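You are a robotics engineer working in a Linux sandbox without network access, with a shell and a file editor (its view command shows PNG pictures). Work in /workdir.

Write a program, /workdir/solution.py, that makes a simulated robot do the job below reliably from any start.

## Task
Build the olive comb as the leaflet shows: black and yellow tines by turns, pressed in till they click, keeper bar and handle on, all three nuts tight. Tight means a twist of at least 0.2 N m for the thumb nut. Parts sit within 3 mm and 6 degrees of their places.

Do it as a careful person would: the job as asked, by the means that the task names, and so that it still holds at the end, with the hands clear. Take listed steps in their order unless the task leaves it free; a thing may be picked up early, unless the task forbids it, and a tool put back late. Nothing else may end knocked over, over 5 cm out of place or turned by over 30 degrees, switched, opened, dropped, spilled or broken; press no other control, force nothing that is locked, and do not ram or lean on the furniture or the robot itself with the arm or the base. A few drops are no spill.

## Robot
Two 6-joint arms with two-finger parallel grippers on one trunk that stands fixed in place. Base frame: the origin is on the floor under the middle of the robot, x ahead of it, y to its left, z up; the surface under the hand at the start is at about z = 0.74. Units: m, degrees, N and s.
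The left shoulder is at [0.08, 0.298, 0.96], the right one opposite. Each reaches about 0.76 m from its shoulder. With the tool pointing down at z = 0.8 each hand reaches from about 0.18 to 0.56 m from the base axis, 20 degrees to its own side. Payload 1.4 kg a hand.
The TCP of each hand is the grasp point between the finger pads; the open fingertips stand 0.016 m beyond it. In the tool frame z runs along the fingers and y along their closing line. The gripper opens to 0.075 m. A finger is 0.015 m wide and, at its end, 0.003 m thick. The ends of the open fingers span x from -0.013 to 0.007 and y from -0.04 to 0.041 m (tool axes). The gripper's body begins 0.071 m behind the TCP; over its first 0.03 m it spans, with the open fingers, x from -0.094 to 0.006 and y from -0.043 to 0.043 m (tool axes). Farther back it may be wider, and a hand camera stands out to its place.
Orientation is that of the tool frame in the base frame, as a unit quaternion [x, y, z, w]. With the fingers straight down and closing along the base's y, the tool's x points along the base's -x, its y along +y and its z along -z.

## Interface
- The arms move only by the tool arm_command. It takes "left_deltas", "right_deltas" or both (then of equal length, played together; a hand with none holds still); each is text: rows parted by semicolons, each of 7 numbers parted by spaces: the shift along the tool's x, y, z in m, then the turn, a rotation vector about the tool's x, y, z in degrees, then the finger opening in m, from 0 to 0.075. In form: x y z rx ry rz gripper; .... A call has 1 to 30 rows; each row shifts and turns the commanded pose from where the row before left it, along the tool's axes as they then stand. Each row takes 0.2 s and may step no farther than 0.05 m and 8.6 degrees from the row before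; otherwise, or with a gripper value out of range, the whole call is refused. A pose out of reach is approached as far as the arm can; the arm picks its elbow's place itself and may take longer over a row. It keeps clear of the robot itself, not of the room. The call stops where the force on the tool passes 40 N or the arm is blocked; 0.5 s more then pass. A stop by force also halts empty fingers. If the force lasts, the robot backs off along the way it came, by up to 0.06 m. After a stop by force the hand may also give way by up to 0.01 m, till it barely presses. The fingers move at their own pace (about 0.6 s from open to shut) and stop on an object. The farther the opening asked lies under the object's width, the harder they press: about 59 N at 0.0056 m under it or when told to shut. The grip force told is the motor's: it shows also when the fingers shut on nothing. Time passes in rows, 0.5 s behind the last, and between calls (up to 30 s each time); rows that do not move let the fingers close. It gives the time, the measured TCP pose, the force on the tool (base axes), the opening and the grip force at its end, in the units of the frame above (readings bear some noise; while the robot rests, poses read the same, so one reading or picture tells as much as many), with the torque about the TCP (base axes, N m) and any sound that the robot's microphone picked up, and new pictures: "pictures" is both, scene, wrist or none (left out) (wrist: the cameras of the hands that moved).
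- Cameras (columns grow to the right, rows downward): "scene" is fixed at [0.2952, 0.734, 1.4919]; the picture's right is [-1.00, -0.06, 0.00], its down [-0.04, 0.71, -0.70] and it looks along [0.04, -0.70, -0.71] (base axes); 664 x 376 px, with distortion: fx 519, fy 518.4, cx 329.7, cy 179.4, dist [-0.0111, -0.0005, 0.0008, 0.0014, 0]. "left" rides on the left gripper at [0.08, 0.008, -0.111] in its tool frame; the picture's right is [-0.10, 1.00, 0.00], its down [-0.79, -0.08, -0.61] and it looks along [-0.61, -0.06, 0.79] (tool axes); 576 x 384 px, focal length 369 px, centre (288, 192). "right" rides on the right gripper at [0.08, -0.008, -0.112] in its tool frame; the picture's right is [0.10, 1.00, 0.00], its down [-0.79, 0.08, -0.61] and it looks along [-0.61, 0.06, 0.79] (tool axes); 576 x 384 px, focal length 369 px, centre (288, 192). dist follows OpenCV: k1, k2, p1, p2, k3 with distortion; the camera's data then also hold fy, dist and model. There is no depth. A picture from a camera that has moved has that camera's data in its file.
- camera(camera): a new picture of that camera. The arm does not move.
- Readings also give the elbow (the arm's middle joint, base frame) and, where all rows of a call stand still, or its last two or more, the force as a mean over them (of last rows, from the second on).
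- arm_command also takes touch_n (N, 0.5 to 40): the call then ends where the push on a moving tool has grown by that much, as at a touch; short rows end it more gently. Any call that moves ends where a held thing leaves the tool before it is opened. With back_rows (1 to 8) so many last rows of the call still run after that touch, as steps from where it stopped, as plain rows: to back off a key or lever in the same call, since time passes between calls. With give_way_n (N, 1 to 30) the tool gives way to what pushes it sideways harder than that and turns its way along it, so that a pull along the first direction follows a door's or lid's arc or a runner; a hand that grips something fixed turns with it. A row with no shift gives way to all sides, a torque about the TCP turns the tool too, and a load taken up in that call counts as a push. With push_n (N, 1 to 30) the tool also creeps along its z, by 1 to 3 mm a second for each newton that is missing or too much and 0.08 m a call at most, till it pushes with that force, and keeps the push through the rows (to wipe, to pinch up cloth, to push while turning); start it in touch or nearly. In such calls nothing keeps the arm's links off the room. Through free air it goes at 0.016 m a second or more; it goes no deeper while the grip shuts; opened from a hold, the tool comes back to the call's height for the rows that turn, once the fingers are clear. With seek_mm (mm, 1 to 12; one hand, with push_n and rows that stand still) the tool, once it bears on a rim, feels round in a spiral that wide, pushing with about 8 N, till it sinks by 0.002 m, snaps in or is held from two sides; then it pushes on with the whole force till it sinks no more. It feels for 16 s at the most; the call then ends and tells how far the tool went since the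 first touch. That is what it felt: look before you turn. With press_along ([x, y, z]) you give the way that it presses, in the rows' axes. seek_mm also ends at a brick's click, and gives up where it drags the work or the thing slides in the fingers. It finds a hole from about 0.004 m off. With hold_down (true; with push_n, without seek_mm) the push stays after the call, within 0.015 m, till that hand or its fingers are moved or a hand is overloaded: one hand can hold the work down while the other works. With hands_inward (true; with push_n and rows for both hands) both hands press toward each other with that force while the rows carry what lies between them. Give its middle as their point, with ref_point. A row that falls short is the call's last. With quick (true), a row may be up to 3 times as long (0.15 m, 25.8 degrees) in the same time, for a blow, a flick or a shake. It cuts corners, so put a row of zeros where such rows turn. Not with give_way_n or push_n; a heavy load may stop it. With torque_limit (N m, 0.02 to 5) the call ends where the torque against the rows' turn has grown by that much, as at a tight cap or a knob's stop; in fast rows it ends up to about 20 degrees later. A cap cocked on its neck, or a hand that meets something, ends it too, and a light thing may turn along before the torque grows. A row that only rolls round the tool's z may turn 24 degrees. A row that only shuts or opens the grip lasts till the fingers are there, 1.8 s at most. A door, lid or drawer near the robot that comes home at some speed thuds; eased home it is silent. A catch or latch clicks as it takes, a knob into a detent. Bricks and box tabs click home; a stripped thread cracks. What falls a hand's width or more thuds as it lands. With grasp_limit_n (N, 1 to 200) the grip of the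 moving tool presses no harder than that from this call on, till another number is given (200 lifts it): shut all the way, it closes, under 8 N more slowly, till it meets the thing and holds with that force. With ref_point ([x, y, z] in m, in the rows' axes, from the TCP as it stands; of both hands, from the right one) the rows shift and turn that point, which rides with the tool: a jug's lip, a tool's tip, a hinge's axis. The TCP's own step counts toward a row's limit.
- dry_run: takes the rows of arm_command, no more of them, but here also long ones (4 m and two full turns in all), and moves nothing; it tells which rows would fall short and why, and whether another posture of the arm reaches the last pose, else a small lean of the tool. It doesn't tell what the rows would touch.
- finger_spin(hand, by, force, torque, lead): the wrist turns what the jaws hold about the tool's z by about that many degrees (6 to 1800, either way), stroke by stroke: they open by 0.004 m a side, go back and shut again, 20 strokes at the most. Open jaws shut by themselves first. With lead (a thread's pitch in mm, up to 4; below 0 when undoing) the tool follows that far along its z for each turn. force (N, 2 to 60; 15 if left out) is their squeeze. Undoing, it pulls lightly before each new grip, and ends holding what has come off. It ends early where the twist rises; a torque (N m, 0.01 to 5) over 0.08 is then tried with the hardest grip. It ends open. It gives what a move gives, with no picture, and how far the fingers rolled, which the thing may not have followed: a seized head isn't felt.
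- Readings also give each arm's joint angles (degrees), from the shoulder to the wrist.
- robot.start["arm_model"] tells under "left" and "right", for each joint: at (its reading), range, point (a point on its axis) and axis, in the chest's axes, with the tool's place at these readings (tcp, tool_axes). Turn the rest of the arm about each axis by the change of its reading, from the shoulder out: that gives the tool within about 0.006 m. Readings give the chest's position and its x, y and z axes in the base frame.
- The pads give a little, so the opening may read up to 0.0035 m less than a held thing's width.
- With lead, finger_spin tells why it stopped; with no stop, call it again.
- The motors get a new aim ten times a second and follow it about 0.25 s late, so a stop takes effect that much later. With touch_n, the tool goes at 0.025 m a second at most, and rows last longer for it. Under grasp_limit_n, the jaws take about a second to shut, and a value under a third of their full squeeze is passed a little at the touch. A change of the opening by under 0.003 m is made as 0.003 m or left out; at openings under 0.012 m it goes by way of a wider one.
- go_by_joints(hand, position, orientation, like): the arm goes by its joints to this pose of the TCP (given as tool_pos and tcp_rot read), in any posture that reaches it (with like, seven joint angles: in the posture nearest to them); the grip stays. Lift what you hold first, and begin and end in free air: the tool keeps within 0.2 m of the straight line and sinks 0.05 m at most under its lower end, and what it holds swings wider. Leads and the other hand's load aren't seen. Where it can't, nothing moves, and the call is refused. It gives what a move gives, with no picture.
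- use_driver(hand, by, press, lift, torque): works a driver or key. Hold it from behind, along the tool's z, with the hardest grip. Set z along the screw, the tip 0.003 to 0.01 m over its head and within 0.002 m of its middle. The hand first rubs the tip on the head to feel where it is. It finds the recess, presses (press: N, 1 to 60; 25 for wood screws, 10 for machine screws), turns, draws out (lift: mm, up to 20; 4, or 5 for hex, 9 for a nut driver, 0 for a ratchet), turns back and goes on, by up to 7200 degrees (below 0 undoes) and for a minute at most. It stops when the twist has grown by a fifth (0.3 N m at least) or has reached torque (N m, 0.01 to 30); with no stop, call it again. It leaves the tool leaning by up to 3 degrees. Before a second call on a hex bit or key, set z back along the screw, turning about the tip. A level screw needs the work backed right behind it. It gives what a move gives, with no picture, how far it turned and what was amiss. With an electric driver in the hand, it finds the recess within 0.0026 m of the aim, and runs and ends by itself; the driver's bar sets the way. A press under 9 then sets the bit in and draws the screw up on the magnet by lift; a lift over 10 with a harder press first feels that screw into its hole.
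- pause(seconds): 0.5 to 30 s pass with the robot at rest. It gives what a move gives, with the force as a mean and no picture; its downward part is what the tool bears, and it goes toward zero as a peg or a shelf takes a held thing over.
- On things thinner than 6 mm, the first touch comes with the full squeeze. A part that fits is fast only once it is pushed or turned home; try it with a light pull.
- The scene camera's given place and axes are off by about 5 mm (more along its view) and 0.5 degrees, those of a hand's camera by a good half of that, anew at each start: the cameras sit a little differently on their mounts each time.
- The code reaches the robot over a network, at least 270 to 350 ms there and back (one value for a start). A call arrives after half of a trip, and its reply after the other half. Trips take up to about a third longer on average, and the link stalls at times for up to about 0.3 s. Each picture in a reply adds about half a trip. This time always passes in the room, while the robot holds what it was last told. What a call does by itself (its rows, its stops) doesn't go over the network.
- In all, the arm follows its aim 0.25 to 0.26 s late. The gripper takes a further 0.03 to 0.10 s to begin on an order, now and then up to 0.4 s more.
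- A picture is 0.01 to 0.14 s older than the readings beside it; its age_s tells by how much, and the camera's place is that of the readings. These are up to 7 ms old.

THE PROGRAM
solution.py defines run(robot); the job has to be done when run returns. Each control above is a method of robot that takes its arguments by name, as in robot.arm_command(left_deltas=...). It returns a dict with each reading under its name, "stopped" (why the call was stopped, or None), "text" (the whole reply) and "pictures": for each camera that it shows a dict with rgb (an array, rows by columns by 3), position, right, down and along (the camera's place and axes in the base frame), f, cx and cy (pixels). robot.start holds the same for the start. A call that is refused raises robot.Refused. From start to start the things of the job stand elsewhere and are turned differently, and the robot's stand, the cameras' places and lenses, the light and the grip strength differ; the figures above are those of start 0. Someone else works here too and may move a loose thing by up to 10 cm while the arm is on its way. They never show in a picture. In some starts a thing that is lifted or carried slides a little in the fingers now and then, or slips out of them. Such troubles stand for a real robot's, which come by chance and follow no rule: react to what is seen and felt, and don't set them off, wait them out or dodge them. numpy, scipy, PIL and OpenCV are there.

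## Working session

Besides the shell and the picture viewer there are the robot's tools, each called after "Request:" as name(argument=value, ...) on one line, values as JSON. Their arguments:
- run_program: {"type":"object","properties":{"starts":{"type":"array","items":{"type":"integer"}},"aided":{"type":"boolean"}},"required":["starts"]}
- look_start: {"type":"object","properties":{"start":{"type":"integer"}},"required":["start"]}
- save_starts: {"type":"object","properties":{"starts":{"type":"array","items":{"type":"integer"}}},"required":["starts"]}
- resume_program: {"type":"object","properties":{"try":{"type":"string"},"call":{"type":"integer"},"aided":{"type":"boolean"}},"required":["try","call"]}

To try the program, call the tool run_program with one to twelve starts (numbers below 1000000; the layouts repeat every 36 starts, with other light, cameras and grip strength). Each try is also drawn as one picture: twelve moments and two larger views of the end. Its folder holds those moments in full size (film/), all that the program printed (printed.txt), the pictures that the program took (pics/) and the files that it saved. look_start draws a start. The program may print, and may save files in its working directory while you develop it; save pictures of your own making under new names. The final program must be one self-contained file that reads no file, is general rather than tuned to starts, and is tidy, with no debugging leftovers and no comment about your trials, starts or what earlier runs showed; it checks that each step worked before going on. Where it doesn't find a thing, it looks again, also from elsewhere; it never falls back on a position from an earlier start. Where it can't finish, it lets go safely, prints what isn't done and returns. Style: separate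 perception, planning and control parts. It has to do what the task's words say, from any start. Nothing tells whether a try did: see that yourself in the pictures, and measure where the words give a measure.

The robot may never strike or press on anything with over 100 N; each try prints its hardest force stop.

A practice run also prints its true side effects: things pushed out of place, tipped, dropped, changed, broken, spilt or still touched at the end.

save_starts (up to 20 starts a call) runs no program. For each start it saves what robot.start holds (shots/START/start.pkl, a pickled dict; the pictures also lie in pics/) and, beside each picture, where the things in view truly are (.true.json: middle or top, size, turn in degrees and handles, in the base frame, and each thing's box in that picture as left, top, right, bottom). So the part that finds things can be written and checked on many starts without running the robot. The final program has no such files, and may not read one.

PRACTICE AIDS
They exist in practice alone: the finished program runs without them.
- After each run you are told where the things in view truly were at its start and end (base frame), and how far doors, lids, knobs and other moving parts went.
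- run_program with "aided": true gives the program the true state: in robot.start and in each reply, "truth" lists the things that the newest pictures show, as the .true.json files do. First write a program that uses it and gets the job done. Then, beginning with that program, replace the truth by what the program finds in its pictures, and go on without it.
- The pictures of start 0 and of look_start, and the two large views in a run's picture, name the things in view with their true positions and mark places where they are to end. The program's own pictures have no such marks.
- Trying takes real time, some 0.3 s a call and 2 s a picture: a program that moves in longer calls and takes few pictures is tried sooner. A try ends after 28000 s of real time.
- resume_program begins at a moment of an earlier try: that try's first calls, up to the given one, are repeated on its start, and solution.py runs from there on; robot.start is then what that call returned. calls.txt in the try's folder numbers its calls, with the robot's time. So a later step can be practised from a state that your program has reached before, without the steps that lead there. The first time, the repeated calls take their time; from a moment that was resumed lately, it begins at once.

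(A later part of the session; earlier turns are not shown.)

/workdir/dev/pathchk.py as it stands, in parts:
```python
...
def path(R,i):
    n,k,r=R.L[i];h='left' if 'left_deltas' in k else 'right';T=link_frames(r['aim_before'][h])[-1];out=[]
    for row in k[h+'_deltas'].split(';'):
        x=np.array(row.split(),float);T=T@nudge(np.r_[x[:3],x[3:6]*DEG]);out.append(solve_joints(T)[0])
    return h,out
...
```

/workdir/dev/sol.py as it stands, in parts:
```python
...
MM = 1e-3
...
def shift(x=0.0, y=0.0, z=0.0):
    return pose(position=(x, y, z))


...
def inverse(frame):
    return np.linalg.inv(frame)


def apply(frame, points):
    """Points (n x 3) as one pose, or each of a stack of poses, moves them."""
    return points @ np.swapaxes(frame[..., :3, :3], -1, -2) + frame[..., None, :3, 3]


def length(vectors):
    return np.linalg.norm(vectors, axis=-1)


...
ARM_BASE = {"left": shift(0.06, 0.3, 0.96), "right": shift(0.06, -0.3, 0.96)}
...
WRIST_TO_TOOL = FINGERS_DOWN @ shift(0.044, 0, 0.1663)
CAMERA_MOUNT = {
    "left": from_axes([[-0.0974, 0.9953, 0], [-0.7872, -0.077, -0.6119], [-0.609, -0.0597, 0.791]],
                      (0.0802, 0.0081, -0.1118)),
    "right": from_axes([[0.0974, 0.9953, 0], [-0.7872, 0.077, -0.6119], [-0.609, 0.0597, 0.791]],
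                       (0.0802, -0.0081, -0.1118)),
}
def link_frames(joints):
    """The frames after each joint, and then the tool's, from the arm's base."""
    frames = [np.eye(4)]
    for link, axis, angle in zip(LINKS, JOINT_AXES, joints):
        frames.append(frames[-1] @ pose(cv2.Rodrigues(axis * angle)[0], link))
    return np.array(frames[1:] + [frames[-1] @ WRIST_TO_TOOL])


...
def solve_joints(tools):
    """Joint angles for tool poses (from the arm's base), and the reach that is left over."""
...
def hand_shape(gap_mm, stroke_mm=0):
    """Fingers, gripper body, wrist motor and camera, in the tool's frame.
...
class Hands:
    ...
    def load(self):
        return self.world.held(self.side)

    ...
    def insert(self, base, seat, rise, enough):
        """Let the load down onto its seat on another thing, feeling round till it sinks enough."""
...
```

```bash
cd /workdir && cat src/g_job.py; cat dev/rec.py dev/x4.py
```

```text
# =============================================================================================
# Job: looking for things
# =============================================================================================

SEARCH_SPOTS = np.array(level([(0.3, -0.28), (0.5, -0.45), (0.5, -0.12), (0.3, 0.28), (0.5, 0.4),
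                               (0.5, 0.12), (0.3, 0), (0.68, -0.25), (0.3, -0.55)], TABLE_Z))


class Lookout:
    """Moves the cameras to find things."""

    def __init__(self, world, arms):
        self.world, self.arms = world, arms

    def survey(self):
        """Find all things, and what the cameras and the arms' readings are off by."""
        world, arms = self.world, self.arms
        for side in SIDES:
            over_table = shift(0.35, ARM_BASE[side][1, 3], 0.97) @ leaning(0, 0)
            arms.travel(side, over_table, alone=False)
            world.mount[side] = fit_mount(side, [(arms.view(side), world.gap[side])])
            arms.park(side)
        for name in ("head", "bar", "handle", "rack", *NUTS):
            world.put(name, np.eye(4))
        for colour, slots in RACK_SLOTS.items():
            for tine, slot in zip((t for t in TINES if TINES[t] == colour), slots):
                world.put(tine, slot, spread(0.2, 0.1, 0.5, 0), "rack")
        scene = arms.view("scene")
        world.put("head", [*candidates(world, [scene], "head", WORK_AREA), on_table(0.4, 0, 0)][0])
        find_leaflet(world, scene)
        self.find("head", [scene], "right")
        self.calibrate("right", "head", (50, -50))
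        views = [scene] + [self.view_of(spot, 0.45) for spot in SEARCH_SPOTS[:3]]
        for name in (*NUTS, "handle", "bar"):
            self.find(name, views, "right")
        self.find("rack", [scene, self.view_of(SEARCH_SPOTS[3], 0.45)], "left")
        self.calibrate("left", "rack", (50, -50))
        self.calibrate("left", "head", (0, -50))
        spots = np.vstack([footprint(name, world.pose(name)) for name in world.things()])[:, :2]
        world.table = (spots.min(0), spots.max(0))

    def calibrate(self, side, name, rolls):
        """Look at a thing from several sides, which shows what the arm's readings are off by."""
        for roll in rolls:
            spot = self.world.pose(name)[:3, 3]
            view = self.view_of(spot, 0.3, side, roll * DEG)
            if view and not track(self.world, view, name):
                recognise(self.world, view, name, spot)

    def view_of(self, point, distance, side=None, roll=0.0):
        """A view of a point from a hand's camera, or None."""
        side = side or next(filter(self.world.held, SIDES), nearer_side(point))
        tool = viewpoint(self.world, side, point, distance, roll)
        if tool is None:
            return None
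        self.arms.travel(side, tool)
        return self.arms.view(side)

    def searching_views(self, first):
        yield first
        for side in itertools.filterfalse(self.world.held, SIDES):
            self.arms.park(side)
        yield [self.arms.view("scene")]
        for spot in SEARCH_SPOTS:
            yield [self.view_of(spot, 0.4, roll=25 * DEG)]

    def find(self, name, first, side=None):
        """Search for a thing in some first views and then all over, and make sure from near."""
        for views in self.searching_views(first):
            for place in candidates(self.world, filter(None, views), name, WORK_AREA)[:2]:
                near = self.view_of(place[:3, 3], 0.32, side)
                if near and recognise(self.world, near, name, place[:3, 3]):
                    return
        raise Lost(name)

    def find_again(self, name, side=None):
        spot = self.world.pose(name)[:3, 3]
        view = self.view_of(spot, 0.38, side)
        if not (view and recognise(self.world, view, name, spot)):
            self.find(name, [view], side)

    def glance(self, side, name):
        """Look at a thing, and at what the hand holds, from where the hand is.

        Tells whether the thing showed well.
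        """
        view = self.arms.view(side)
        if self.world.held(side):
            track(self.world, view, self.world.held(side))
        before = self.world.pose(name)
        seen = track(self.world, view, name)
        if seen is False or displacement(name, before, self.world.pose(name)) > 14 * MM:
            raise Lost(name)
        return seen

    def make_sure(self, side, name):
        """Glance at a thing; if that leaves doubt, look at it from a better place."""
        before = self.world.pose(name)
        if not self.glance(side, name):
            self.find_again(name, side)
            if displacement(name, before, self.world.pose(name)) > 14 * MM:
                raise Lost(name)

    def sits(self, side, step):
        """Whether a part shows on its seat."""
        world = self.world
        for roll in (0, 50 * DEG, -50 * DEG):
            view = self.view_of(world.pose(step.name)[:3, 3], 0.24, side, roll)
            if view and (track(world, view, "head")
                         or recognise(world, view, "head", world.pose("head")[:3, 3])):
                height = height_over_seat(world, view, step.name, step.seat)
                if height is not None and height < 3 * MM:
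                    return True
        return False


# =============================================================================================
# Job: handling things
# =============================================================================================

CARRY_Z = TABLE_Z + 15 * MM
HOVER = 5 * MM
FEELING = [shift(radius * MM * np.cos(2.4 * i), radius * MM * np.sin(2.4 * i))
           for i, radius in enumerate([0, 0, 0, *np.linspace(0.8, 2.8, 13)])]


class Hands:
    """Takes things, one at a time, and puts them where they should go."""

    def __init__(self, world, arms, lookout):
        self.world, self.arms, self.lookout = world, arms, lookout
        self.side, self.grip, self.origin = "left", None, None

    @property
    def load(self):
        return self.world.held(self.side)

    def reach_for(self, side, name, hold, opening, back):
        """Bring the open fingers round a thing, guided by the hand's camera."""
        world, arms, base = self.world, self.arms, self.world.parent[name] or name
        least = TABLE_Z if length(arms.miss(side, world.pose(name))) < 50 * MM else TRAVEL_Z
        arms.travel(side, stand_off(world, side, world.pose(name) @ hold, back), least)
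        self.lookout.make_sure(side, base)
        self.side, arms.opening[side] = side, opening
        arms.travel(side, world.pose(name) @ hold, TABLE_Z)
        if base != "head":
            self.lookout.glance(side, base)
        if length(arms.miss(side, world.pose(name) @ hold) * [1, 1, 0.7]) > 7 * MM:
            raise Lost(base)
        arms.settle(side, world.pose(name) @ hold, 1.2 * MM)

    def take(self, name, choice):
        """Grip a thing as planned."""
        world, arms, grips = self.world, self.arms, GRIPS[name]
        side, grip, turned = SIDES[choice[0]], choice[1], grips.turns[choice[2]]
        hold, width, base = grips.tools[grip, 0], grips.widths[grip], world.parent[name] or name
        self.reach_for(side, name, turned @ hold, width + TAKING, 70 * MM)
        arms.set_fingers(side, 0)
        world.jostle(base, TOUCHED)
        if abs(world.gap[side] - width + MM) > 3 * MM:
            arms.set_fingers(side, width + TAKING)
            raise Lost(base)
        self.grip, self.origin = grip, (world.parent[name], world.place[name])
        world.put(name, world.pose(name) @ turned)
        world.clasp(name, side, hold, GRIPPED)

    def best_turn(self, place, rise):
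        """Of the turns that leave the load alike, the one that suits the hand at a place."""
        costs = costs_at(self.world, self.load, place, LEAVING, rise)
        choice = cheapest(costs[SIDES.index(self.side), self.grip])
        if not choice:
            raise Trouble(f"the place of the {self.load} is out of reach")
        return GRIPS[self.load].turns[choice]

    def set_down(self, place):
        """Lay the load on the table."""
        tool = place @ self.best_turn(place, 0.0) @ inverse(self.world.place[self.load])
        self.arms.travel(self.side, shift(z=HOVER) @ tool, CARRY_Z)
        self.arms.glide(self.side, shift(z=-MM) @ tool, 6 * MM, free=False)
        self.let_go(None, place)

    def insert(self, base, seat, rise, enough):
        """Let the load down onto its seat on another thing, feeling round till it sinks enough."""
        world, arms, side, name = self.world, self.arms, self.side, self.load
        seat = seat @ self.best_turn(world.pose(base) @ seat, rise)

        def tool(height):
            return shift(z=height) @ world.pose(base) @ seat @ inverse(world.place[name])

        for count, aside in enumerate(FEELING):
            if count % 4 == 0:
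                offsets = (25 * MM, 45 * MM) if name == "bar" else (55 * MM, 0)
                arms.travel(side, stand_off(world, side, tool(rise + HOVER), *offsets), CARRY_Z)
                self.lookout.make_sure(side, base)
                arms.travel(side, tool(rise + HOVER), CARRY_Z)
                arms.settle(side, tool(rise + HOVER), 2 * MM, world.place[name][:3, 3])
            self.lookout.glance(side, base)
            arms.settle(side, aside @ tool(rise + HOVER), 0.8 * MM, world.place[name][:3, 3])
            for height in [*np.arange(rise - 10 * MM, 8 * MM, -22 * MM), -MM]:
                arms.glide(side, aside @ tool(height), 6 * MM, free=False)
                above = arms.miss(side, tool(0))[2]
                if above > height + 5 * MM:
                    break
            if above < enough:
                return
            world.jostle(base, TOUCHED / 2)
            arms.glide(side, aside @ tool(rise + HOVER))
        raise Trouble(f"the {name} does not go onto its seat")

    def let_go(self, base, place):
        """Open the fingers, and note where the load now is."""
        world, name = self.world, self.load
        world.put(name, place, SEATED if base else np.zeros(6), base)
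        world.jostle(base or name, TOUCHED if base else NUDGED)
        self.arms.set_fingers(self.side, GRIPS[name].widths[self.grip] + LEAVING)

    def put_back(self):
        base, place = self.origin
        if base:
            self.insert(base, place, TINE_PEG, 5 * MM)
            self.let_go(base, place)
        else:
            self.set_down(place)

    def move(self, name, place):
        """Take a thing to another place on the table."""
        choice = plan_grip(self.world, name, place)
        if not choice:
            raise Trouble(f"the {name} cannot be moved")
        self.take(name, choice)
        self.set_down(place)
        self.lookout.find_again(name, self.side)


# =============================================================================================
# Job: turning a nut
# =============================================================================================

THREAD = 6.5 * MM       # a nut rests on its stud this far above its seat, till it is turned
SNUG, TIGHT = 0.15, 0.34
HOLD_DOWN = 15          # keeps the comb from turning along on the table


class NutRunner:
    """Runs a nut down its stud, stroke by stroke, and tightens it."""

    def __init__(self, hands, step):
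        self.world, self.arms, self.hands, self.step = hands.world, hands.arms, hands, step
        self.side = self.hold = self.span = None

    @property
    def nut(self):
        return self.world.pose(self.step.name)

    @property
    def height(self):
        return self.world.place[self.step.name][2, 3] - self.step.seat[2, 3]

    def tools(self, angles):
        return [self.nut @ turn(z=-angle) @ self.hold for angle in angles]

    def bear(self, angles, forces, **options):
        return self.arms.bear_down(self.side, self.tools(angles), self.nut[:3, 3],
                                   np.broadcast_to(forces, len(angles)), **options)

    def aim(self):
        plan = plan_stroke(self.world, self.step.name, self.world.pose("head") @ self.step.seat)
        if not plan:
            raise Trouble(f"the {self.step.name} cannot be turned where it is")
        self.side, self.hold, self.span = plan
        self.hands.reach_for(self.side, self.step.name, self.hold, NUT_WIDTH + LEAVING, 55 * MM)

    def stroke(self, firm):
        """Grip the nut and turn it. Returns the angle at which it became snug, or None."""
        world, arms, name = self.world, self.arms, self.step.name
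        arms.set_fingers(self.side, 0, FULL_GRIP if firm else 15)
        if abs(world.gap[self.side] - NUT_WIDTH + MM) > 3 * MM:
            arms.set_fingers(self.side, NUT_WIDTH + LEAVING)
            raise Lost("head")
        if firm:
            self.bear([0] * 3, np.linspace(5, HOLD_DOWN, 3))
        angles = np.arange(self.span, DEG, -15 * DEG)[::-1]
        free = self.bear(angles, HOLD_DOWN * firm, torque_limit=SNUG)
        angle = -yaw_of(inverse(self.nut) @ world.pose(self.side) @ inverse(self.hold))
        sunk = min(PITCH * angle / (2 * np.pi), self.height)
        world.place[name] = shift(z=-sunk) @ world.place[name]
        world.loosen_about("head", self.nut, TOUCHED if free else spread(1.5, 0, 0, 5))
        if firm and free:
            self.bear([self.span] * 2, [HOLD_DOWN / 2, 0])
        return None if free else angle

    def wring(self, angle):
        """Turn the snug nut on, little by little. Tells whether it came to bear enough twist."""
        self.bear([angle] * 3, np.linspace(5, HOLD_DOWN, 3))
        twists = [0, 0]
        while np.mean(twists[-2:]) < TIGHT and len(twists) < 14 and angle < self.span:
            angle += 3 * DEG
            self.bear([angle], HOLD_DOWN)
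            twists.append(self.arms.twist(self.side))
        self.bear([angle - 3 * DEG] * 3, np.linspace(HOLD_DOWN, 0, 3))
        return np.mean(twists[-2:]) >= TIGHT

    def tighten(self):
        turned, strokes, snug_at = 0.0, 0, None
        while turned < 2 * np.pi * 2 * THREAD / PITCH:
            if strokes % 4 == 0 or snug_at is not None:
                self.aim()
            else:
                back = self.tools(np.arange(0, self.span - DEG, 15 * DEG)[::-1])
                self.arms.follow(self.side, self.world.joints_for(self.side, np.array(back))[0],
                                 quick=True)
            firm = self.height < 1.4 * PITCH or snug_at is not None
            snug_at = self.stroke(firm)
            tight = firm and snug_at is not None and self.wring(snug_at)
            self.arms.set_fingers(self.side, NUT_WIDTH + LEAVING)
            if tight:
                return
            turned, strokes = turned + self.span, strokes + 1
        raise Trouble(f"the {self.step.name} does not get tight")


# =============================================================================================
# Job: the steps
# =============================================================================================

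TRIES = 8


class Job:
    def __init__(self, robot):
        self.world = World(robot.start["pictures"]["scene"])
        self.arms = Arms(robot, self.world)
        self.lookout = Lookout(self.world, self.arms)
        self.hands = Hands(self.world, self.arms, self.lookout)
        self.steps = None
        self.arranged = False

    def build(self):
        self.lookout.survey()
        self.steps = leaflet_steps(self.world)
        while self.steps:
            self.persist(self.steps[0])
            self.steps.pop(0)

    def persist(self, step):
        """Do a step; after trouble, set right what can be set right and go on with it."""
        trouble = None
        self.arranged &= step.name != "handle"      # the head has crept while its nuts were turned
        for _ in range(TRIES):
            try:
                if isinstance(trouble, Lost):
                    self.lookout.find_again(trouble.name)
                elif trouble and self.hands.load:
                    self.hands.put_back()
                return self.do(step)
            except Trouble as new:
                trouble, self.arranged = new, False
        raise trouble

    def do(self, step):
        if not self.arranged and not self.hands.load:
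            for name, place in plan_arrangement(self.world, self.steps):
                self.hands.move(name, place)
            self.arranged = True
        if self.world.parent[step.name] != "head":
            self.fit(step)
        if step.name in NUTS:
            NutRunner(self.hands, step).tighten()
        if step.name not in TINES and not self.lookout.sits(self.hands.side, step):
            raise Trouble(f"the {step.name} does not sit on its seat")

    def fit(self, step):
        world, arms, hands, name = self.world, self.arms, self.hands, step.name
        if hands.load not in (None, name):
            hands.put_back()
        if not hands.load:
            choice = plan_grip(world, name, world.pose("head") @ step.seat, step.rise)
            if not choice:
                raise Trouble(f"the {name} or its seat is out of reach")
            hands.take(name, choice)
        clicks = arms.clicks
        hands.insert("head", step.seat, step.rise, step.enough)
        for force in (22, 29, 36) if name in TINES else ():
            if arms.clicks == clicks:
                arms.press(hands.side, world.pose(name)[:3, 3], force)
        if name in TINES and arms.clicks == clicks:
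            raise Trouble(f"the {name} does not click")
        hands.let_go("head", shift(z=THREAD * (name in NUTS)) @ step.seat)

    def withdraw(self):
        """Let go of what is still held, and take the hands clear."""
        with contextlib.suppress(Trouble):
            if self.hands.load:
                self.hands.put_back()
        for side in SIDES:
            with contextlib.suppress(Trouble):
                if self.world.held(side):
                    self.arms.touch_down(side)
                    self.hands.let_go(None, self.world.pose(self.hands.load))
                self.arms.park(side)


def run(robot):
    job = Job(robot)
    try:
        job.build()
    except (Trouble, robot.Refused) as trouble:
        undone = ", ".join(step.name for step in job.steps) if job.steps else "the whole comb"
        print(f"Stopped because {trouble}. Not done: {undone}.")
    job.withdraw()

# ---------------- dev only
import pickle, time as _time, traceback, base64, zlib
np.set_printoptions(precision=2, suppress=True, linewidth=200)
_OUT = []
import sys as _sys, types as _types
_m = _sys.modules['solx'] = _types.ModuleType('solx')
for _c in (Lead, Step): _c.__module__ = 'solx'; setattr(_m, _c.__name__, _c)
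_REC = None
def say(*a):
    _OUT.append('[%d %.0f] ' % (len(_REC.log) - 1, _REC.t) + ' '.join(('%.2f' % x) if isinstance(x, float) else str(x) for x in a))
class Rec:
    def __init__(s, robot):
        global _REC
        _REC = s
        s.robot = robot; s.start = robot.start; s.Refused = robot.Refused; s.log = [('start', {}, robot.start)]; s.t = robot.start.get('time', 0); s.snaps = {}; s.job = None; s.t0 = _time.time()
    def __getattr__(s, name):
        def f(**kw):
            r = getattr(s.robot, name)(**kw)
            k = dict(r); s.t = r.get('time', s.t)
            if r.get('pictures'):
                k['pictures'] = {c: {**p, 'rgb': None} for c, p in r['pictures'].items()}
                if s.job: k['world'] = zlib.compress(pickle.dumps(s.job.world.__dict__), 1)
            if s.job: k['aim_before'] = dict(s.job.arms.aim)
            k['real'] = _time.time() - s.t0
            s.log.append((name, kw, k))
            extra = [l for l in r['text'].split('\n') if not l.startswith(('time', 'left', 'right', 'chest', 'stops so', 'stopped'))]
            if name != 'camera' and (extra or r.get('stopped')): say('  TEXT', r.get('stopped') or '', '|'.join(extra)[:300])
            return r
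        return f
    def snap(s, label):
        j = s.job
        s.snaps[label] = (len(s.log) - 1 + SNAP_BASE * (s.start['time'] > 0), zlib.compress(pickle.dumps((j.world.__dict__, {k: v for k, v in j.arms.__dict__.items() if k not in ('robot', 'world', 'reply')}, {k: v for k, v in j.__dict__.items() if k not in ('arms', 'world', 'lookout', 'hands')}, {k: v for k, v in j.hands.__dict__.items() if k not in ('arms', 'world', 'lookout')})), 1))
        say('SNAP', label)
    def save(s):
        say('real time', _time.time() - s.t0, 'cpu', _time.process_time(), 'pictures', sum(len(r.get('pictures') or ()) for _, _, r in s.log))
        pickle.dump(s.log, open('log.pkl', 'wb')); pickle.dump(s.snaps, open('snaps.pkl', 'wb')); open('out.txt', 'w').write('\n'.join(_OUT) + '\n')
_fitted = fitted
_M = []
def fitted(*a, **k):
    t, m = _fitted(*a, **k); _M.append('%d/%d' % (m.shown, m.expected)); return t, m
def _seeing(f):
    def g(world, view, name, *a, **k):
        before = world.place[name]; _M.clear()
        tool = world.pose(view.camera)
        ok = f(world, view, name, *a, **k); d = inverse(before) @ world.place[name]
        say('  ' + f.__name__, view.camera, name, ok, *_M, (d[:3, 3] / MM).round(1), (rotation_vector(d) / DEG).round(1), 'arm', ((world.pose(view.camera) - tool)[:3, 3] / MM).round(1))
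        return ok
    return g
track, recognise = _seeing(track), _seeing(recognise)
def _moving(f):
    def g(self, side, goal, *a, **k):
        r = f(self, side, goal, *a, **k)
        say('   ', f.__name__, side[0], (goal[:3, 3] / MM).round(), 'lean %d' % round(np.arccos(-goal[2, 2]) / DEG), 'miss', (self.miss(side, goal) / MM).round(1), 'bias', (self.lead[side].terms[:, 0] / DEG).round(1), self.lead[side].terms[:, 1].round(1), 'F', self.reply[side + '_contact_force'], 'gap %.1f' % (self.world.gap[side] / MM))
        return r
    return g
Arms.travel, Arms.glide = _moving(Arms.travel), _moving(Arms.glide)
def _short(x):
    if isinstance(x, np.ndarray): return '(%.3f %.3f %d)' % (x[0, 3], x[1, 3], yaw_of(x) / DEG) if x.shape == (4, 4) else str(x.round(3)) if x.size < 7 else 'arr%d' % len(x)
    if isinstance(x, Step): return x.name
    if isinstance(x, View): return 'v'
    if isinstance(x, (tuple, list)): return '(' + ' '.join(map(_short, x)) + ')'
    return '%.4f' % x if isinstance(x, float) else str(x)[:30]
def _traced(f):
    def g(self, *a, **k):
        say('>', f.__name__, *map(_short, a))
        r = f(self, *a, **k)
        if r is not None: say('<', f.__name__, _short(r))
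        return r
    return g
for _c, _names in ((Hands, 'take insert set_down let_go move put_back draw_near'), (NutRunner, 'wring'), (Lookout, 'find_again find sits'), (Arms, 'press twist')):
    for _n in _names.split():
        if hasattr(_c, _n): setattr(_c, _n, _traced(getattr(_c, _n)))
_hos = height_over_seat
def height_over_seat(world, view, name, seat):
    _M.clear(); h = _hos(world, view, name, seat); say('  HEIGHT', name, h and float(h / MM), *_M, truth(name[:3], world.pose(name)[:3, 3])); return h
_pa = plan_arrangement
def plan_arrangement(world, steps):
    t = _time.process_time(); m = _pa(world, steps); say('  PLAN', _short(m), 'cpu', _time.process_time() - t); return m
_do = Job.do
def _do2(self, step):
    try: return _do(self, step)
    except Trouble as t:
        say('TROUBLE', t, [f.name for f in traceback.extract_tb(t.__traceback__) if f.name != 'g'][2:]); _REC.snap('trouble%d' % (len(_REC.log) - 1)); raise
Job.do = _do2
def truth(name, near=None):
    for _, _, r in _REC.log[::-1]:
        if r.get('pictures'):
            ts = [t for t in r.get('truth') or [] if name in t['name']]
            if near is not None: ts = sorted(ts, key=lambda t: length(np.array(t['centre']) - near))[:1]
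            return [(t['centre'], t['yaw'], t['tilt']) for t in ts]
def run(robot):
    rec = Rec(robot)
    try:
        resumed = robot.start.get('time', 1) > 0
        if resumed:
            first = robot.start if 'left_tool_pos' in robot.start else robot.pause(seconds=0.5)
            rec.start = {**first, 'pictures': {'scene': dict(right=[1, 0, 0], down=[0, 1, 0], along=[0, 0, 1], position=[0, 0, 0])}}
        job = rec.job = Job(rec)
        if SNAP and resumed:
            w, a, j, h = pickle.loads(zlib.decompress(base64.b64decode(SNAP)))
            job.world.__dict__.update(w); job.arms.__dict__.update(a); job.__dict__.update(j); job.hands.__dict__.update(h)
        main(job, rec, SNAP_LABEL if resumed else None)
    except Exception:
        say(traceback.format_exc()); print(_OUT[-1][-200:])
    finally:
        rec.save()
_sd = Hands.set_down
def _sd2(self, place):
    if self.load == 'head':
        self.arms.glide(self.side, raised(self.world, self.side, shift(z=0.03) @ self.world.pose(self.side), 0)); self.arms.view(self.side); say('CARRIED', truth('head'))
    return _sd(self, place)
Hands.set_down = _sd2
def main(job, rec, label):
    w, a = job.world, job.arms
    if not label:
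        job.lookout.survey(); job.steps = leaflet_steps(w); rec.snap('surveyed')
    try:
        while job.steps:
            rec.snap(job.steps[0].name)
            job.persist(job.steps[0]); job.steps.pop(0)
        print('done')
    except Trouble as t: print('GAVE UP', t); say('GAVE UP', t)
    job.withdraw()
```

Request:
run_program(starts=[100,101], aided=true)

```text
start 100: the program ran to its end; ended at 98 s after 264 calls; force stops 0; side effects: none; picture: runs/017_start100/film.png
truly, at the start (base frame, m): comb head middle [0.541, -0.013, 0.767], turned -94.0 degrees; keeper bar middle [0.317, -0.218, 0.746], turned -90.0 degrees; comb handle middle [0.469, -0.278, 0.753], turned -116.0 degrees; long tine middle [0.557, 0.38, 0.794], turned -123.0 degrees; long tine middle [0.538, 0.35, 0.794], turned -123.0 degrees; long tine middle [0.518, 0.319, 0.794], turned -123.0 degrees; long tine middle [0.499, 0.289, 0.794], turned -123.0 degrees; long tine middle [0.479, 0.259, 0.794], turned -123.0 degrees; long tine middle [0.46, 0.228, 0.794], turned -123.0 degrees; short tine middle [0.507, 0.391, 0.783], turned -123.0 degrees; short tine middle [0.487, 0.36, 0.783], turned -123.0 degrees; short tine middle [0.468, 0.33, 0.783], turned -123.0 degrees; short tine middle [0.449, 0.3, 0.783], turned -123.0 degrees; short tine middle [0.429, 0.269, 0.783], turned -123.0 degrees; thumb nut middle [0.686, -0.255, 0.748], turned -45.0 degrees; thumb nut middle [0.612, -0.299, 0.748], turned -39.0 degrees
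truly, at the end (base frame, m): comb head middle [0.541, -0.013, 0.767], turned -94.0 degrees; keeper bar middle [0.317, -0.218, 0.746], turned -90.0 degrees; comb handle middle [0.469, -0.278, 0.753], turned -116.0 degrees; long tine middle [0.557, 0.38, 0.794], turned -123.0 degrees; long tine middle [0.538, 0.35, 0.794], turned -123.0 degrees; long tine middle [0.518, 0.319, 0.794], turned -123.0 degrees; long tine middle [0.499, 0.289, 0.794], turned -123.0 degrees; long tine middle [0.479, 0.259, 0.794], turned -123.0 degrees; long tine middle [0.46, 0.228, 0.794], turned -123.0 degrees; short tine middle [0.507, 0.391, 0.783], turned -123.0 degrees; short tine middle [0.487, 0.36, 0.783], turned -123.0 degrees; short tine middle [0.468, 0.33, 0.783], turned -123.0 degrees; short tine middle [0.449, 0.3, 0.783], turned -123.0 degrees; short tine middle [0.429, 0.269, 0.783], turned -123.0 degrees; thumb nut middle [0.686, -0.255, 0.748], turned -45.0 degrees; thumb nut middle [0.612, -0.299, 0.748], turned -39.0 degrees

start 101: the program ran to its end; ended at 107 s after 264 calls; force stops 0; side effects: none; picture: runs/017_start101/film.png
truly, at the start (base frame, m): comb head middle [0.564, 0.105, 0.767], turned -83.0 degrees; keeper bar middle [0.34, -0.167, 0.746], turned -77.0 degrees; comb handle middle [0.467, -0.281, 0.753], turned 36.0 degrees; long tine middle [0.396, 0.439, 0.794], turned -96.0 degrees; long tine middle [0.392, 0.403, 0.794], turned -96.0 degrees; long tine middle [0.389, 0.368, 0.794], turned -96.0 degrees; long tine middle [0.385, 0.332, 0.794], turned -96.0 degrees; long tine middle [0.382, 0.296, 0.794], turned -96.0 degrees; long tine middle [0.378, 0.26, 0.794], turned -96.0 degrees; short tine middle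 [0.346, 0.426, 0.783], turned -96.0 degrees; short tine middle [0.343, 0.39, 0.783], turned -96.0 degrees; short tine middle [0.339, 0.354, 0.783], turned -96.0 degrees; short tine middle [0.336, 0.318, 0.783], turned -96.0 degrees; short tine middle [0.332, 0.283, 0.783], turned -96.0 degrees; thumb nut middle [0.459, -0.118, 0.748], turned -144.0 degrees; thumb nut middle [0.713, -0.195, 0.748], turned 120.0 degrees
truly, at the end (base frame, m): comb head middle [0.564, 0.105, 0.767], turned -83.0 degrees; keeper bar middle [0.34, -0.167, 0.746], turned -77.0 degrees; comb handle middle [0.467, -0.281, 0.753], turned 36.0 degrees; long tine middle [0.396, 0.439, 0.794], turned -96.0 degrees; long tine middle [0.392, 0.403, 0.794], turned -96.0 degrees; long tine middle [0.389, 0.368, 0.794], turned -96.0 degrees; long tine middle [0.385, 0.332, 0.794], turned -96.0 degrees; long tine middle [0.382, 0.296, 0.794], turned -96.0 degrees; long tine middle [0.378, 0.26, 0.794], turned -96.0 degrees; short tine middle [0.346, 0.426, 0.783], turned -96.0 degrees; short tine middle [0.343, 0.39, 0.783], turned -96.0 degrees; short tine middle [0.339, 0.354, 0.783], turned -96.0 degrees; short tine middle [0.336, 0.318, 0.783], turned -96.0 degrees; short tine middle [0.332, 0.283, 0.783], turned -96.0 degrees; thumb nut middle [0.459, -0.118, 0.748], turned -144.0 degrees; thumb nut middle [0.713, -0.195, 0.748], turned 120.0 degrees
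```

```bash
cd /workdir && python -c "
import pickle
d=pickle.load(open('runs/017_start100/dry.pkl','rb'))
for s,T,g,t in d[:8]: print(s,len(T),g,t[:500].replace('\n',' | '));print()
"
```

```text
left 28 0.036 left hand would fall short: row 17, 18, 19, 20, 21, 22, 23, 24, 25, 26, 27, 28 (row 17: the arm would meet the robot's body; short by 0.006 m and 0.0 degrees; no clear posture reaches the last pose from here)

left 28 0.036 left hand would fall short: row 20, 21, 22, 23, 24, 25, 26, 27, 28 (row 20: the arm would meet the robot's body; short by 0.009 m and 0.0 degrees; no clear posture reaches the last pose from here)

left 13 0.036 every row is in reach

left 27 0.036 every row is in reach

left 24 0.036 left hand would fall short: row 13, 14, 15, 16, 17, 18, 19, 20, 21, 22, 23, 24 (row 13: the arm would meet the robot's body; short by 0.008 m and 0.0 degrees; no clear posture reaches the last pose from here)

left 26 0.075 left hand would fall short: row 11, 12, 13, 14, 15, 16, 17, 18, 19, 20, 21, 22, 23, 24, 25, 26 (row 11: the arm would meet the robot's body; short by 0.005 m and 0.0 degrees; no clear posture reaches the last pose from here)

left 23 0.036 left hand would fall short: row 10, 11, 12, 13, 14, 15, 16, 17, 18, 19, 20, 21, 22, 23 (row 10: the arm would meet the robot's body; short by 0.008 m and 0.0 degrees; no clear posture reaches the last pose from here)

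left 20 0.075 every row is in reach
```

```bash
cd /workdir && cat > dev/body.py <<'E'
import pickle,re,sys
sys.path.insert(0,'/workdir/dev')
from sol import *
np.set_printoptions(precision=0,suppress=True,linewidth=200)
def load(run):
    hit=[];free=[];other=[]
    for s,T,g,t in pickle.load(open(f'/workdir/runs/{run}/dry.pkl','rb')):
        m=re.search(r'\(row (\d+): ([^;]*); short by ([\d.]+) m',t)
        if not m:
            if 'every' in t: free+=[(s,x,g) for x in T]
            else: other.append(t[:80])
            continue
        k=int(m[1])-1
        if k==0: other.append('first:'+m[2]);continue
        free+=[(s,x,g) for x in T[:k-1]]
        if 'body' in m[2]: hit.append((s,shift(x=float(m[3]))@T[k],g))
        else: other.append(m[2])
    return hit,free,other
if __name__=='__main__':
    import collections
    for run in ('017_start100','017_start101'):
        hit,free,other=load(run);print(len(hit),len(free),collections.Counter(other))
        rows=[]
        for s,T,g in hit:
            c=apply(T,hand_shape(round(g/MM)).corners);cam=(T@CAMERA_MOUNT[s])[:3,3];w=(T@inverse(WRIST_TO_TOOL))[:3,3]
            q=solve_joints(inverse(ARM_BASE[s])@T)[0];F=ARM_BASE[s]@link_frames(q)
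            sg=1 if s=='left' else -1
            rows.append((T[1,3]*sg,s[0],T[:3,3]*1e3,g*1e3,'cam',cam*1e3,'wr',w*1e3,'j4',F[3][:3,3]*1e3,'minx',c[c[:,0].argmin()]*1e3))
        for r in sorted(rows,key=lambda r:r[0])[::3]: print(*r[1:])
        break
E
python dev/body.py
```

```text
192 4431 Counter({"first:the arm would meet the robot's body": 1})
r [232. 149. 783.] 36.0 cam [204.  36. 856.] wr [225. 128. 953.] j4 [ 215.  102. 1022.] minx [170.  21. 857.]
l [ 220. -145.  844.] 36.0 cam [ 280. -125.  967.] wr [ 158. -175. 1002.] j4 [ 159. -178. 1076.] minx [ 104. -154.  930.]
l [ 213. -136.  835.] 36.0 cam [230. -34. 927.] wr [ 212. -143. 1007.] j4 [ 208. -129. 1079.] minx [ 161. -203.  922.]
l [ 244. -131.  844.] 36.0 cam [180. -11. 867.] wr [199. -58. 993.] j4 [ 180.   -9. 1046.] minx [ 138.  -19. 1032.]
l [ 193. -123.  819.] 36.0 cam [ 118. -149.  932.] wr [ 234. -104.  985.] j4 [ 234. -104. 1059.] minx [  93. -148.  942.]
l [ 214. -107.  825.] 75.0 cam [171. -26. 928.] wr [ 228. -129.  995.] j4 [ 226. -122. 1068.] minx [135. -22. 935.]
l [ 209. -103.  849.] 20.0 cam [281.   9. 884.] wr [ 244.  -41. 1005.] j4 [ 230.  -15. 1073.] minx [ 158. -107.  962.]
r [185.  99. 841.] 36.0 cam [ 62. 103. 903.] wr [ 147.  103. 1008.] j4 [ 147.   99. 1082.] minx [ 37.  94. 902.]
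r [196.  92. 828.] 36.0 cam [155.  50. 953.] wr [254. 137. 983.] j4 [ 259.  148. 1056.] minx [122.  60. 967.]
r [227.  80. 777.] 20.0 cam [230.   5. 892.] wr [230. 132. 941.] j4 [ 231.  135. 1015.] minx [184.  80. 847.]
r [175.  75. 867.] 75.0 cam [ 90.  76. 975.] wr [ 212.   71. 1035.] j4 [ 211.   70. 1109.] minx [ 66.  66. 984.]
r [241.  69. 774.] 36.0 cam [179. -19. 860.] wr [239.  67. 946.] j4 [ 231.   49. 1018.] minx [142. -20. 864.]
l [225. -54. 801.] 75.0 cam [224.   4. 927.] wr [ 236. -129.  956.] j4 [ 242. -142. 1029.] minx [161. -71. 871.]
r [183.  40. 760.] 36.0 cam [111.  14. 875.] wr [232.  52. 925.] j4 [233.  54. 999.] minx [ 84.  37. 886.]
l [204. -33. 859.] 75.0 cam [298.  56. 907.] wr [ 242.    8. 1021.] j4 [ 235.   18. 1094.] minx [130. -21. 954.]
l [183. -27. 763.] 75.0 cam [135. -38. 892.] wr [261.   6. 913.] j4 [264.   3. 986.] minx [113. -34. 907.]
l [223. -12. 814.] 20.0 cam [240. 105. 884.] wr [225.  15. 984.] j4 [ 212.   37. 1053.] minx [176. -67. 916.]
l [230.   3. 826.] 75.0 cam [285.  75. 929.] wr [215. -21. 995.] j4 [ 213.  -18. 1069.] minx [131. -31. 904.]
r [235. -10. 828.] 36.0 cam [ 204. -144.  839.] wr [ 207. -105.  969.] j4 [ 174. -149. 1018.] minx [ 156. -149. 1016.]
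r [221. -18. 818.] 75.0 cam [110.  41. 874.] wr [182.   6. 984.] j4 [ 185.   13. 1057.] minx [ 83.  43. 872.]
r [285. -28. 799.] 75.0 cam [185.  45. 859.] wr [253.  -2. 966.] j4 [ 256.    3. 1040.] minx [159.  52. 857.]
l [209.  43. 832.] 36.0 cam [162. 119. 937.] wr [ 227.   19. 1002.] j4 [ 224.   24. 1075.] minx [126. 120. 945.]
l [209.  49. 853.] 36.0 cam [220. 172. 915.] wr [ 210.   87. 1021.] j4 [ 194.  110. 1089.] minx [162.   4. 955.]
l [228.  60. 767.] 75.0 cam [233. 138. 880.] wr [230.  13. 932.] j4 [ 231.   12. 1006.] minx [162.  62. 837.]
l [215.  83. 825.] 36.0 cam [250. 208. 872.] wr [227. 139. 987.] j4 [ 209.  157. 1057.] minx [163.  60. 933.]
l [213.  94. 801.] 36.0 cam [180. 151. 922.] wr [252.  43. 961.] j4 [ 257.   36. 1034.] minx [145. 150. 935.]
r [ 227. -108.  782.] 36.0 cam [ 265. -234.  822.] wr [ 242. -172.  941.] j4 [ 226. -183. 1012.] minx [176. -91. 891.]
l [204. 125. 845.] 36.0 cam [147.  66. 956.] wr [ 230.  158. 1012.] j4 [ 230.  158. 1086.] minx [124.  56. 966.]
l [297. 141. 803.] 36.0 cam [188. 223. 825.] wr [224. 190. 951.] j4 [ 180.  219. 1003.] minx [152. 216. 980.]
r [ 257. -147.  773.] 36.0 cam [ 325. -230.  859.] wr [ 258. -149.  945.] j4 [ 258. -149. 1019.] minx [ 181. -113.  866.]
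l [186. 155. 821.] 36.0 cam [103. 181. 928.] wr [219. 147. 990.] j4 [ 216.  150. 1064.] minx [ 75. 159. 936.]
l [218. 161. 825.] 36.0 cam [208. 240. 937.] wr [228. 116. 990.] j4 [ 229.  116. 1064.] minx [172. 156. 895.]
r [ 208. -176.  827.] 75.0 cam [ 172. -241.  943.] wr [ 238. -133.  991.] j4 [ 241. -131. 1065.] minx [ 136. -243.  954.]
l [204. 183. 833.] 36.0 cam [131. 129. 937.] wr [ 226.  202. 1002.] j4 [ 224.  203. 1076.] minx [106. 123. 945.]
r [ 182. -187.  810.] 20.0 cam [ 103. -211.  921.] wr [ 223. -179.  977.] j4 [ 222. -180. 1051.] minx [  76. -187.  930.]
l [292. 195. 755.] 36.0 cam [164. 145. 770.] wr [206. 155. 899.] j4 [187. 174. 968.] minx [129. 140. 925.]
r [ 209. -206.  767.] 36.0 cam [ 168. -260.  886.] wr [ 252. -162.  927.] j4 [ 258. -157. 1001.] minx [ 133. -255.  899.]
r [ 269. -219.  791.] 36.0 cam [ 311. -272.  911.] wr [ 237. -166.  951.] j4 [ 238. -165. 1025.] minx [ 178. -152.  881.]
l [191. 240. 797.] 36.0 cam [144. 225. 926.] wr [267. 279. 947.] j4 [ 283.  278. 1019.] minx [122. 227. 941.]
r [ 234. -247.  804.] 20.0 cam [ 254. -332.  911.] wr [ 229. -214.  973.] j4 [ 228. -215. 1047.] minx [ 179. -165.  880.]
l [200. 253. 821.] 36.0 cam [152. 220. 946.] wr [254. 303. 976.] j4 [ 265.  303. 1050.] minx [129. 215. 960.]
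r [ 296. -262.  796.] 36.0 cam [ 188. -346.  816.] wr [ 223. -313.  943.] j4 [ 176. -309. 1000.] minx [ 150. -340.  971.]
l [324. 270. 821.] 36.0 cam [186. 271. 827.] wr [221. 265. 958.] j4 [ 165.  277. 1005.] minx [140. 260. 975.]
l [267. 276. 779.] 36.0 cam [185. 166. 789.] wr [213. 193. 919.] j4 [215. 191. 993.] minx [149. 153. 953.]
l [214. 288. 847.] 20.0 cam [160. 169. 892.] wr [ 193.  231. 1008.] j4 [ 198.  229. 1082.] minx [141. 151. 887.]
r [ 177. -303.  944.] 20.0 cam [ 164. -233. 1062.] wr [ 181. -361. 1106.] j4 [ 184. -362. 1180.] minx [ 134. -306. 1014.]
l [254. 313. 838.] 36.0 cam [137. 316. 911.] wr [ 231.  312. 1009.] j4 [ 203.  310. 1077.] minx [112. 327. 912.]
r [ 240. -320.  767.] 36.0 cam [ 176. -435.  809.] wr [ 205. -374.  927.] j4 [ 201. -372. 1001.] minx [ 140. -440.  804.]
r [ 223. -340.  796.] 36.0 cam [ 204. -287.  922.] wr [ 238. -415.  950.] j4 [ 247. -421. 1023.] minx [ 179. -357.  866.]
r [ 139. -351.  945.] 36.0 cam [  25. -354. 1022.] wr [ 123. -350. 1116.] j4 [ 106. -337. 1187.] minx [   0. -365. 1024.]
l [205. 354. 888.] 36.0 cam [112. 355. 990.] wr [ 230.  356. 1059.] j4 [ 222.  353. 1132.] minx [ 89. 365. 998.]
r [ 239. -363.  956.] 36.0 cam [ 128. -296. 1003.] wr [ 192. -330. 1118.] j4 [ 153. -321. 1180.] minx [ 102. -292.  999.]
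l [230. 365. 804.] 36.0 cam [202. 263. 892.] wr [230. 366. 976.] j4 [ 221.  363. 1049.] minx [180. 351. 870.]
r [ 203. -376.  820.] 20.0 cam [ 147. -336.  940.] wr [ 247. -417.  981.] j4 [ 254. -421. 1055.] minx [ 124. -330.  952.]
l [222. 381. 782.] 20.0 cam [161. 461. 877.] wr [230. 373. 954.] j4 [ 226.  371. 1028.] minx [125. 459. 883.]
r [ 224. -400.  836.] 75.0 cam [ 130. -327.  905.] wr [ 203. -381. 1005.] j4 [ 177. -367. 1073.] minx [ 104. -320.  905.]
l [133. 404. 880.] 75.0 cam [150. 297. 965.] wr [ 134.  400. 1052.] j4 [ 126.  389. 1125.] minx [ 54. 452. 972.]
r [ 136. -417.  894.] 75.0 cam [ 181. -303.  958.] wr [ 151. -385. 1063.] j4 [ 143. -378. 1136.] minx [  56. -431.  996.]
l [270. 425. 849.] 20.0 cam [187. 315. 854.] wr [212. 339. 986.] j4 [ 163.  326. 1039.] minx [ 148.  299. 1017.]
l [141. 440. 832.] 36.0 cam [127. 357. 941.] wr [144. 479. 999.] j4 [ 143.  477. 1073.] minx [ 94. 435. 902.]
r [ 195. -447.  777.] 36.0 cam [ 149. -486.  901.] wr [ 256. -408.  933.] j4 [ 262. -411. 1006.] minx [ 118. -473.  915.]
l [223. 456. 757.] 36.0 cam [256. 389. 873.] wr [195. 500. 921.] j4 [196. 501. 995.] minx [133. 516. 853.]
l [182. 471. 761.] 36.0 cam [ 96. 489. 867.] wr [214. 467. 930.] j4 [ 212.  465. 1004.] minx [ 70. 464. 876.]
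l [127. 508. 759.] 20.0 cam [ 50. 538. 869.] wr [166. 498. 926.] j4 [ 166.  497. 1000.] minx [ 21. 517. 879.]
```

```bash
cd /workdir && export OMP_NUM_THREADS=1 && cat > dev/body2.py <<'E'
from body import *
from scipy.optimize import least_squares
np.set_printoptions(precision=1)
for run in ('017_start100','017_start101'):
    hit,free,_=load(run)
    H=np.array([T for s,T,g in hit]);Fr=np.array([T for s,T,g in free])
    def dist(p,T):
        X,Y,Z0,Z1=p[:4]
        pts=np.array([[p[4],p[5],p[6]],[p[4],-p[5],p[6]],[p[8],p[9],p[10]],[p[8],-p[9],p[10]],[p[12],0,p[13]],[p[15],0,p[16]]]);r=np.array([p[7],p[7],p[11],p[11],p[14],p[17]])
        w=apply(T,pts*MM)/MM
        d=np.stack([w[...,0]-X,abs(w[...,1])-Y,np.maximum(Z0-w[...,2],w[...,2]-Z1)],-1)
        return (length(d.clip(0))+d.max(-1).clip(None,0)-r).min(-1)
    best=None;rng=np.random.default_rng(0)
    for k in range(12):
        p0=np.array([130,400,880,905, -44,90,-90,10, -44,0,-100,30, -44,-150,35, -44,-200,35.])+rng.normal(size=18)*10
        r=least_squares(lambda p:np.r_[dist(p,H),dist(p,Fr).clip(None,0),0.01*(p-p0)],p0,loss='soft_l1',f_scale=3)
        if best is None or r.cost<best.cost:best=r
    print(best.cost,best.x);d=dist(best.x,H);print(np.percentile(d,[0,5,25,50,75,90,95,100]))
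    for i in np.argsort(-d)[:10]: print(d[i].round(),hit[i][0],H[i][:3,3]*1e3,(H[i]@inverse(WRIST_TO_TOOL))[:3,3]*1e3,(H[i]@CAMERA_MOUNT['left'])[:3,3]*1e3)
E
cd dev && python body2.py
```

```text
2992.877643126998 [ 220.9  481.8  737.5  926.1    1.2   55.5  -50.1  -49.4   -4.5   32.4   -4.4  -40.   -83.6  -99.3    4.    80.2 -128.3  -43.6]
[-10.9  -5.1  -1.7   0.2   2.7  11.6  37.4  87.2]
87.0 left [165.  182.2 967.2] [ 141.9  223.  1132.7] [ 110.   295.8 1022.6]
76.0 right [ 239.  -363.   955.6] [ 192.  -330.4 1117.9] [ 137.4 -282.7 1002.9]
73.0 left [165.  337.8 955.4] [ 153.3  414.5 1108.9] [ 165.3  282.  1081.4]
67.0 left [188.  273.  947.7] [ 174.5  280.5 1119. ] [  92.7  335.3 1025.4]
65.0 right [ 139.  -350.9  944.9] [ 122.8 -350.1 1116.2] [  25.6 -337.6 1022.1]
62.0 right [ 177.  -303.2  943.9] [ 181.1 -360.5 1106.1] [ 180.1 -232.  1061.9]
54.0 left [179.  316.4 935.5] [ 190.2  301.8 1106.5] [ 127.1  397.7 1033.9]
45.0 right [ 245.  -352.4  840.7] [ 246.3 -352.7 1012.7] [ 145.8 -315.8  929.1]
43.0 left [254.  313.2 838.1] [ 231.   312.2 1008.6] [136.9 316.2 910.7]
41.0 left [139.  147.1 920.8] [ 132.7  205.7 1082.4] [133.3 276.9 966.7]
3473.006479892056 [ 156.2  427.3  798.8  856.3  -11.7   43.9  -50.2   32.    -8.5  -24.3   -9.1   33.1  -62.5  -87.6   75.1   85.3 -120.1   22.7]
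[-20.4  -5.6  -1.8   0.6   3.5  14.2  37.8  93.7]
94.0 right [ 287.  -267.4  947.4] [ 202.4 -281.5 1096.5] [ 151.8 -281.6  970.4]
85.0 left [160.  285.9 962.9] [ 156.1  282.5 1134.8] [  73.4  219.8 1047.2]
83.0 left [265.  335.5 895.5] [ 239.6  326.8 1065.4] [150.3 304.8 965.5]
79.0 right [131.    0.9 956. ] [  28.   -17.7 1092.4] [ -5.8 -15.5 960.8]
73.0 right [ 133.  -404.2  949.7] [  44.8 -391.8 1096.9] [  -0.7 -377.3  969.7]
54.0 left [126.   -3.2 931.4] [  98.    -8.9 1101. ] [   7.6  -19.  1000.1]
53.0 left [163.  219.9 929.7] [ 151.   291.7 1085.5] [149.1 352.6 964.1]
52.0 right [ 231.  -314.9  872.9] [ 256.6 -313.4 1043. ] [ 138.8 -312.4  975.3]
45.0 left [232.  223.2 845.6] [ 247.1  220.4 1017. ] [137.2 249.  942.3]
38.0 left [112.  402.  920.2] [ 190.   397.9 1073.5] [  57.7  413.  1046.4]
```

View /workdir/start0/pics/000_scene.png

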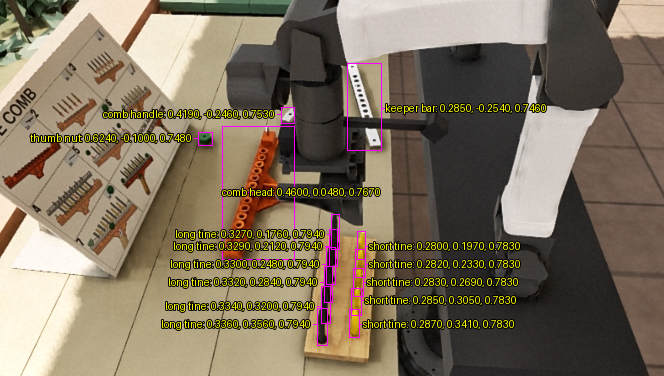

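```bash
cd /workdir && export OMP_NUM_THREADS=1 && cat > dev/body2.py <<'E'
from body import *
from scipy.optimize import least_squares
np.set_printoptions(precision=1)
hit=[];free=[]
for run in ('017_start100','017_start101'):
    h,f,_=load(run);hit+=h;free+=f
camok=lambda s,T:length((T@CAMERA_MOUNT[s])[:2,3]-ARM_BASE[s][:2,3])>0.11
hit=[h for h in hit if camok(*h[:2])];free=[h for h in free if camok(*h[:2])]
H=np.array([T for s,T,g in hit]);Fr=np.array([T for s,T,g in free]);print(len(H))
def dist(p,T,each=False):
    X,Y,Z1=p[:3]
    pts=np.array([[p[3],0,p[4]],[80,0,-115],[p[7],0,p[8]]]);r=np.array([p[5],p[6],p[9]])
    w=apply(T,pts*MM)/MM
    d=np.stack([w[...,0]-X,abs(w[...,1])-Y,w[...,2]-Z1],-1)
    d=(length(d.clip(0))+d.max(-1).clip(None,0)-r)
    return d if each else d.min(-1)
best=None;rng=np.random.default_rng(0)
for k in range(12):
    p0=np.array([156,427,860,-44,-90,75,30,-10,-20,30.])+rng.normal(size=10)*10
    r=least_squares(lambda p:np.r_[dist(p,H),dist(p,Fr).clip(None,0),0.01*(p-p0)],p0,loss='soft_l1',f_scale=3)
    if best is None or r.cost<best.cost:best=r
print(best.cost,best.x);d=dist(best.x,H);print(np.percentile(d,[0,5,25,50,75,90,95,99,100]))
for i in np.argsort(-d)[:12]: print(dist(best.x,H[i],1),hit[i][0],hit[i][2],H[i][:3,3]*1e3,(H[i]@inverse(WRIST_TO_TOOL))[:3,3]*1e3,(H[i]@CAMERA_MOUNT['left'])[:3,3]*1e3)
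E
cd dev && python body2.py
```

```text
329
5831.75004409735 [181.9 427.3 866.6 -38.2 -73.2  52.7   3.  -17.5  -9.3  23.4]
[-25.  -11.6  -3.4   1.7   6.5  11.   16.3  57.4  85.5]
[111.7  93.3  85.5] right 0.02 [131.    0.9 956. ] [  28.   -17.7 1092.4] [ -5.8 -15.5 960.8]
[108.8 102.4  78.8] right 0.036 [ 133.  -404.2  949.7] [  44.8 -391.8 1096.9] [  -0.7 -377.3  969.7]
[ 94.5 195.5  61.7] right 0.02 [ 177.  -303.2  943.9] [ 181.1 -360.5 1106.1] [ 180.1 -232.  1061.9]
[ 95.  167.5  57.6] left 0.036 [179.  316.4 935.5] [ 190.2  301.8 1106.5] [ 127.1  397.7 1033.9]
[ 94.6 133.5  57.1] left 0.075 [126.   -3.2 931.4] [  98.    -8.9 1101. ] [   7.6  -19.  1000.1]
[ 77.5 114.6  40.6] right 0.075 [ 169.  -380.   914.1] [ 185.6 -343.7 1081.5] [ 227.7 -271.   974.7]
[68.4 69.4 37. ] right 0.036 [ 192.  -252.5  907.4] [ 192.9 -332.4 1059.7] [ 185.4 -387.2  935.6]
[ 64.4 179.9  35.6] left 0.036 [112.  402.  920.2] [ 190.   397.9 1073.5] [  57.7  413.  1046.4]
[ 62.3 178.8  33.5] left 0.036 [178.  364.3 918.4] [ 196.9  286.5 1070.6] [ 173.3  417.9 1045.3]
[ 31.6 149.4  71.9] right 0.02 [ 120.  -531.6  802.7] [ 162.5 -506.8  967.6] [  49.7 -563.2  917. ]
[ 65.7 141.3  29.6] left 0.036 [191.  299.6 906. ] [ 200.4  277.2 1076.3] [ 162.6  388.2 1007.7]
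[ 56.3 167.8  26.2] right 0.036 [ 162.  -208.1  910.2] [ 193.  -273.6 1066.2] [ 143.9 -151.  1034.3]
```

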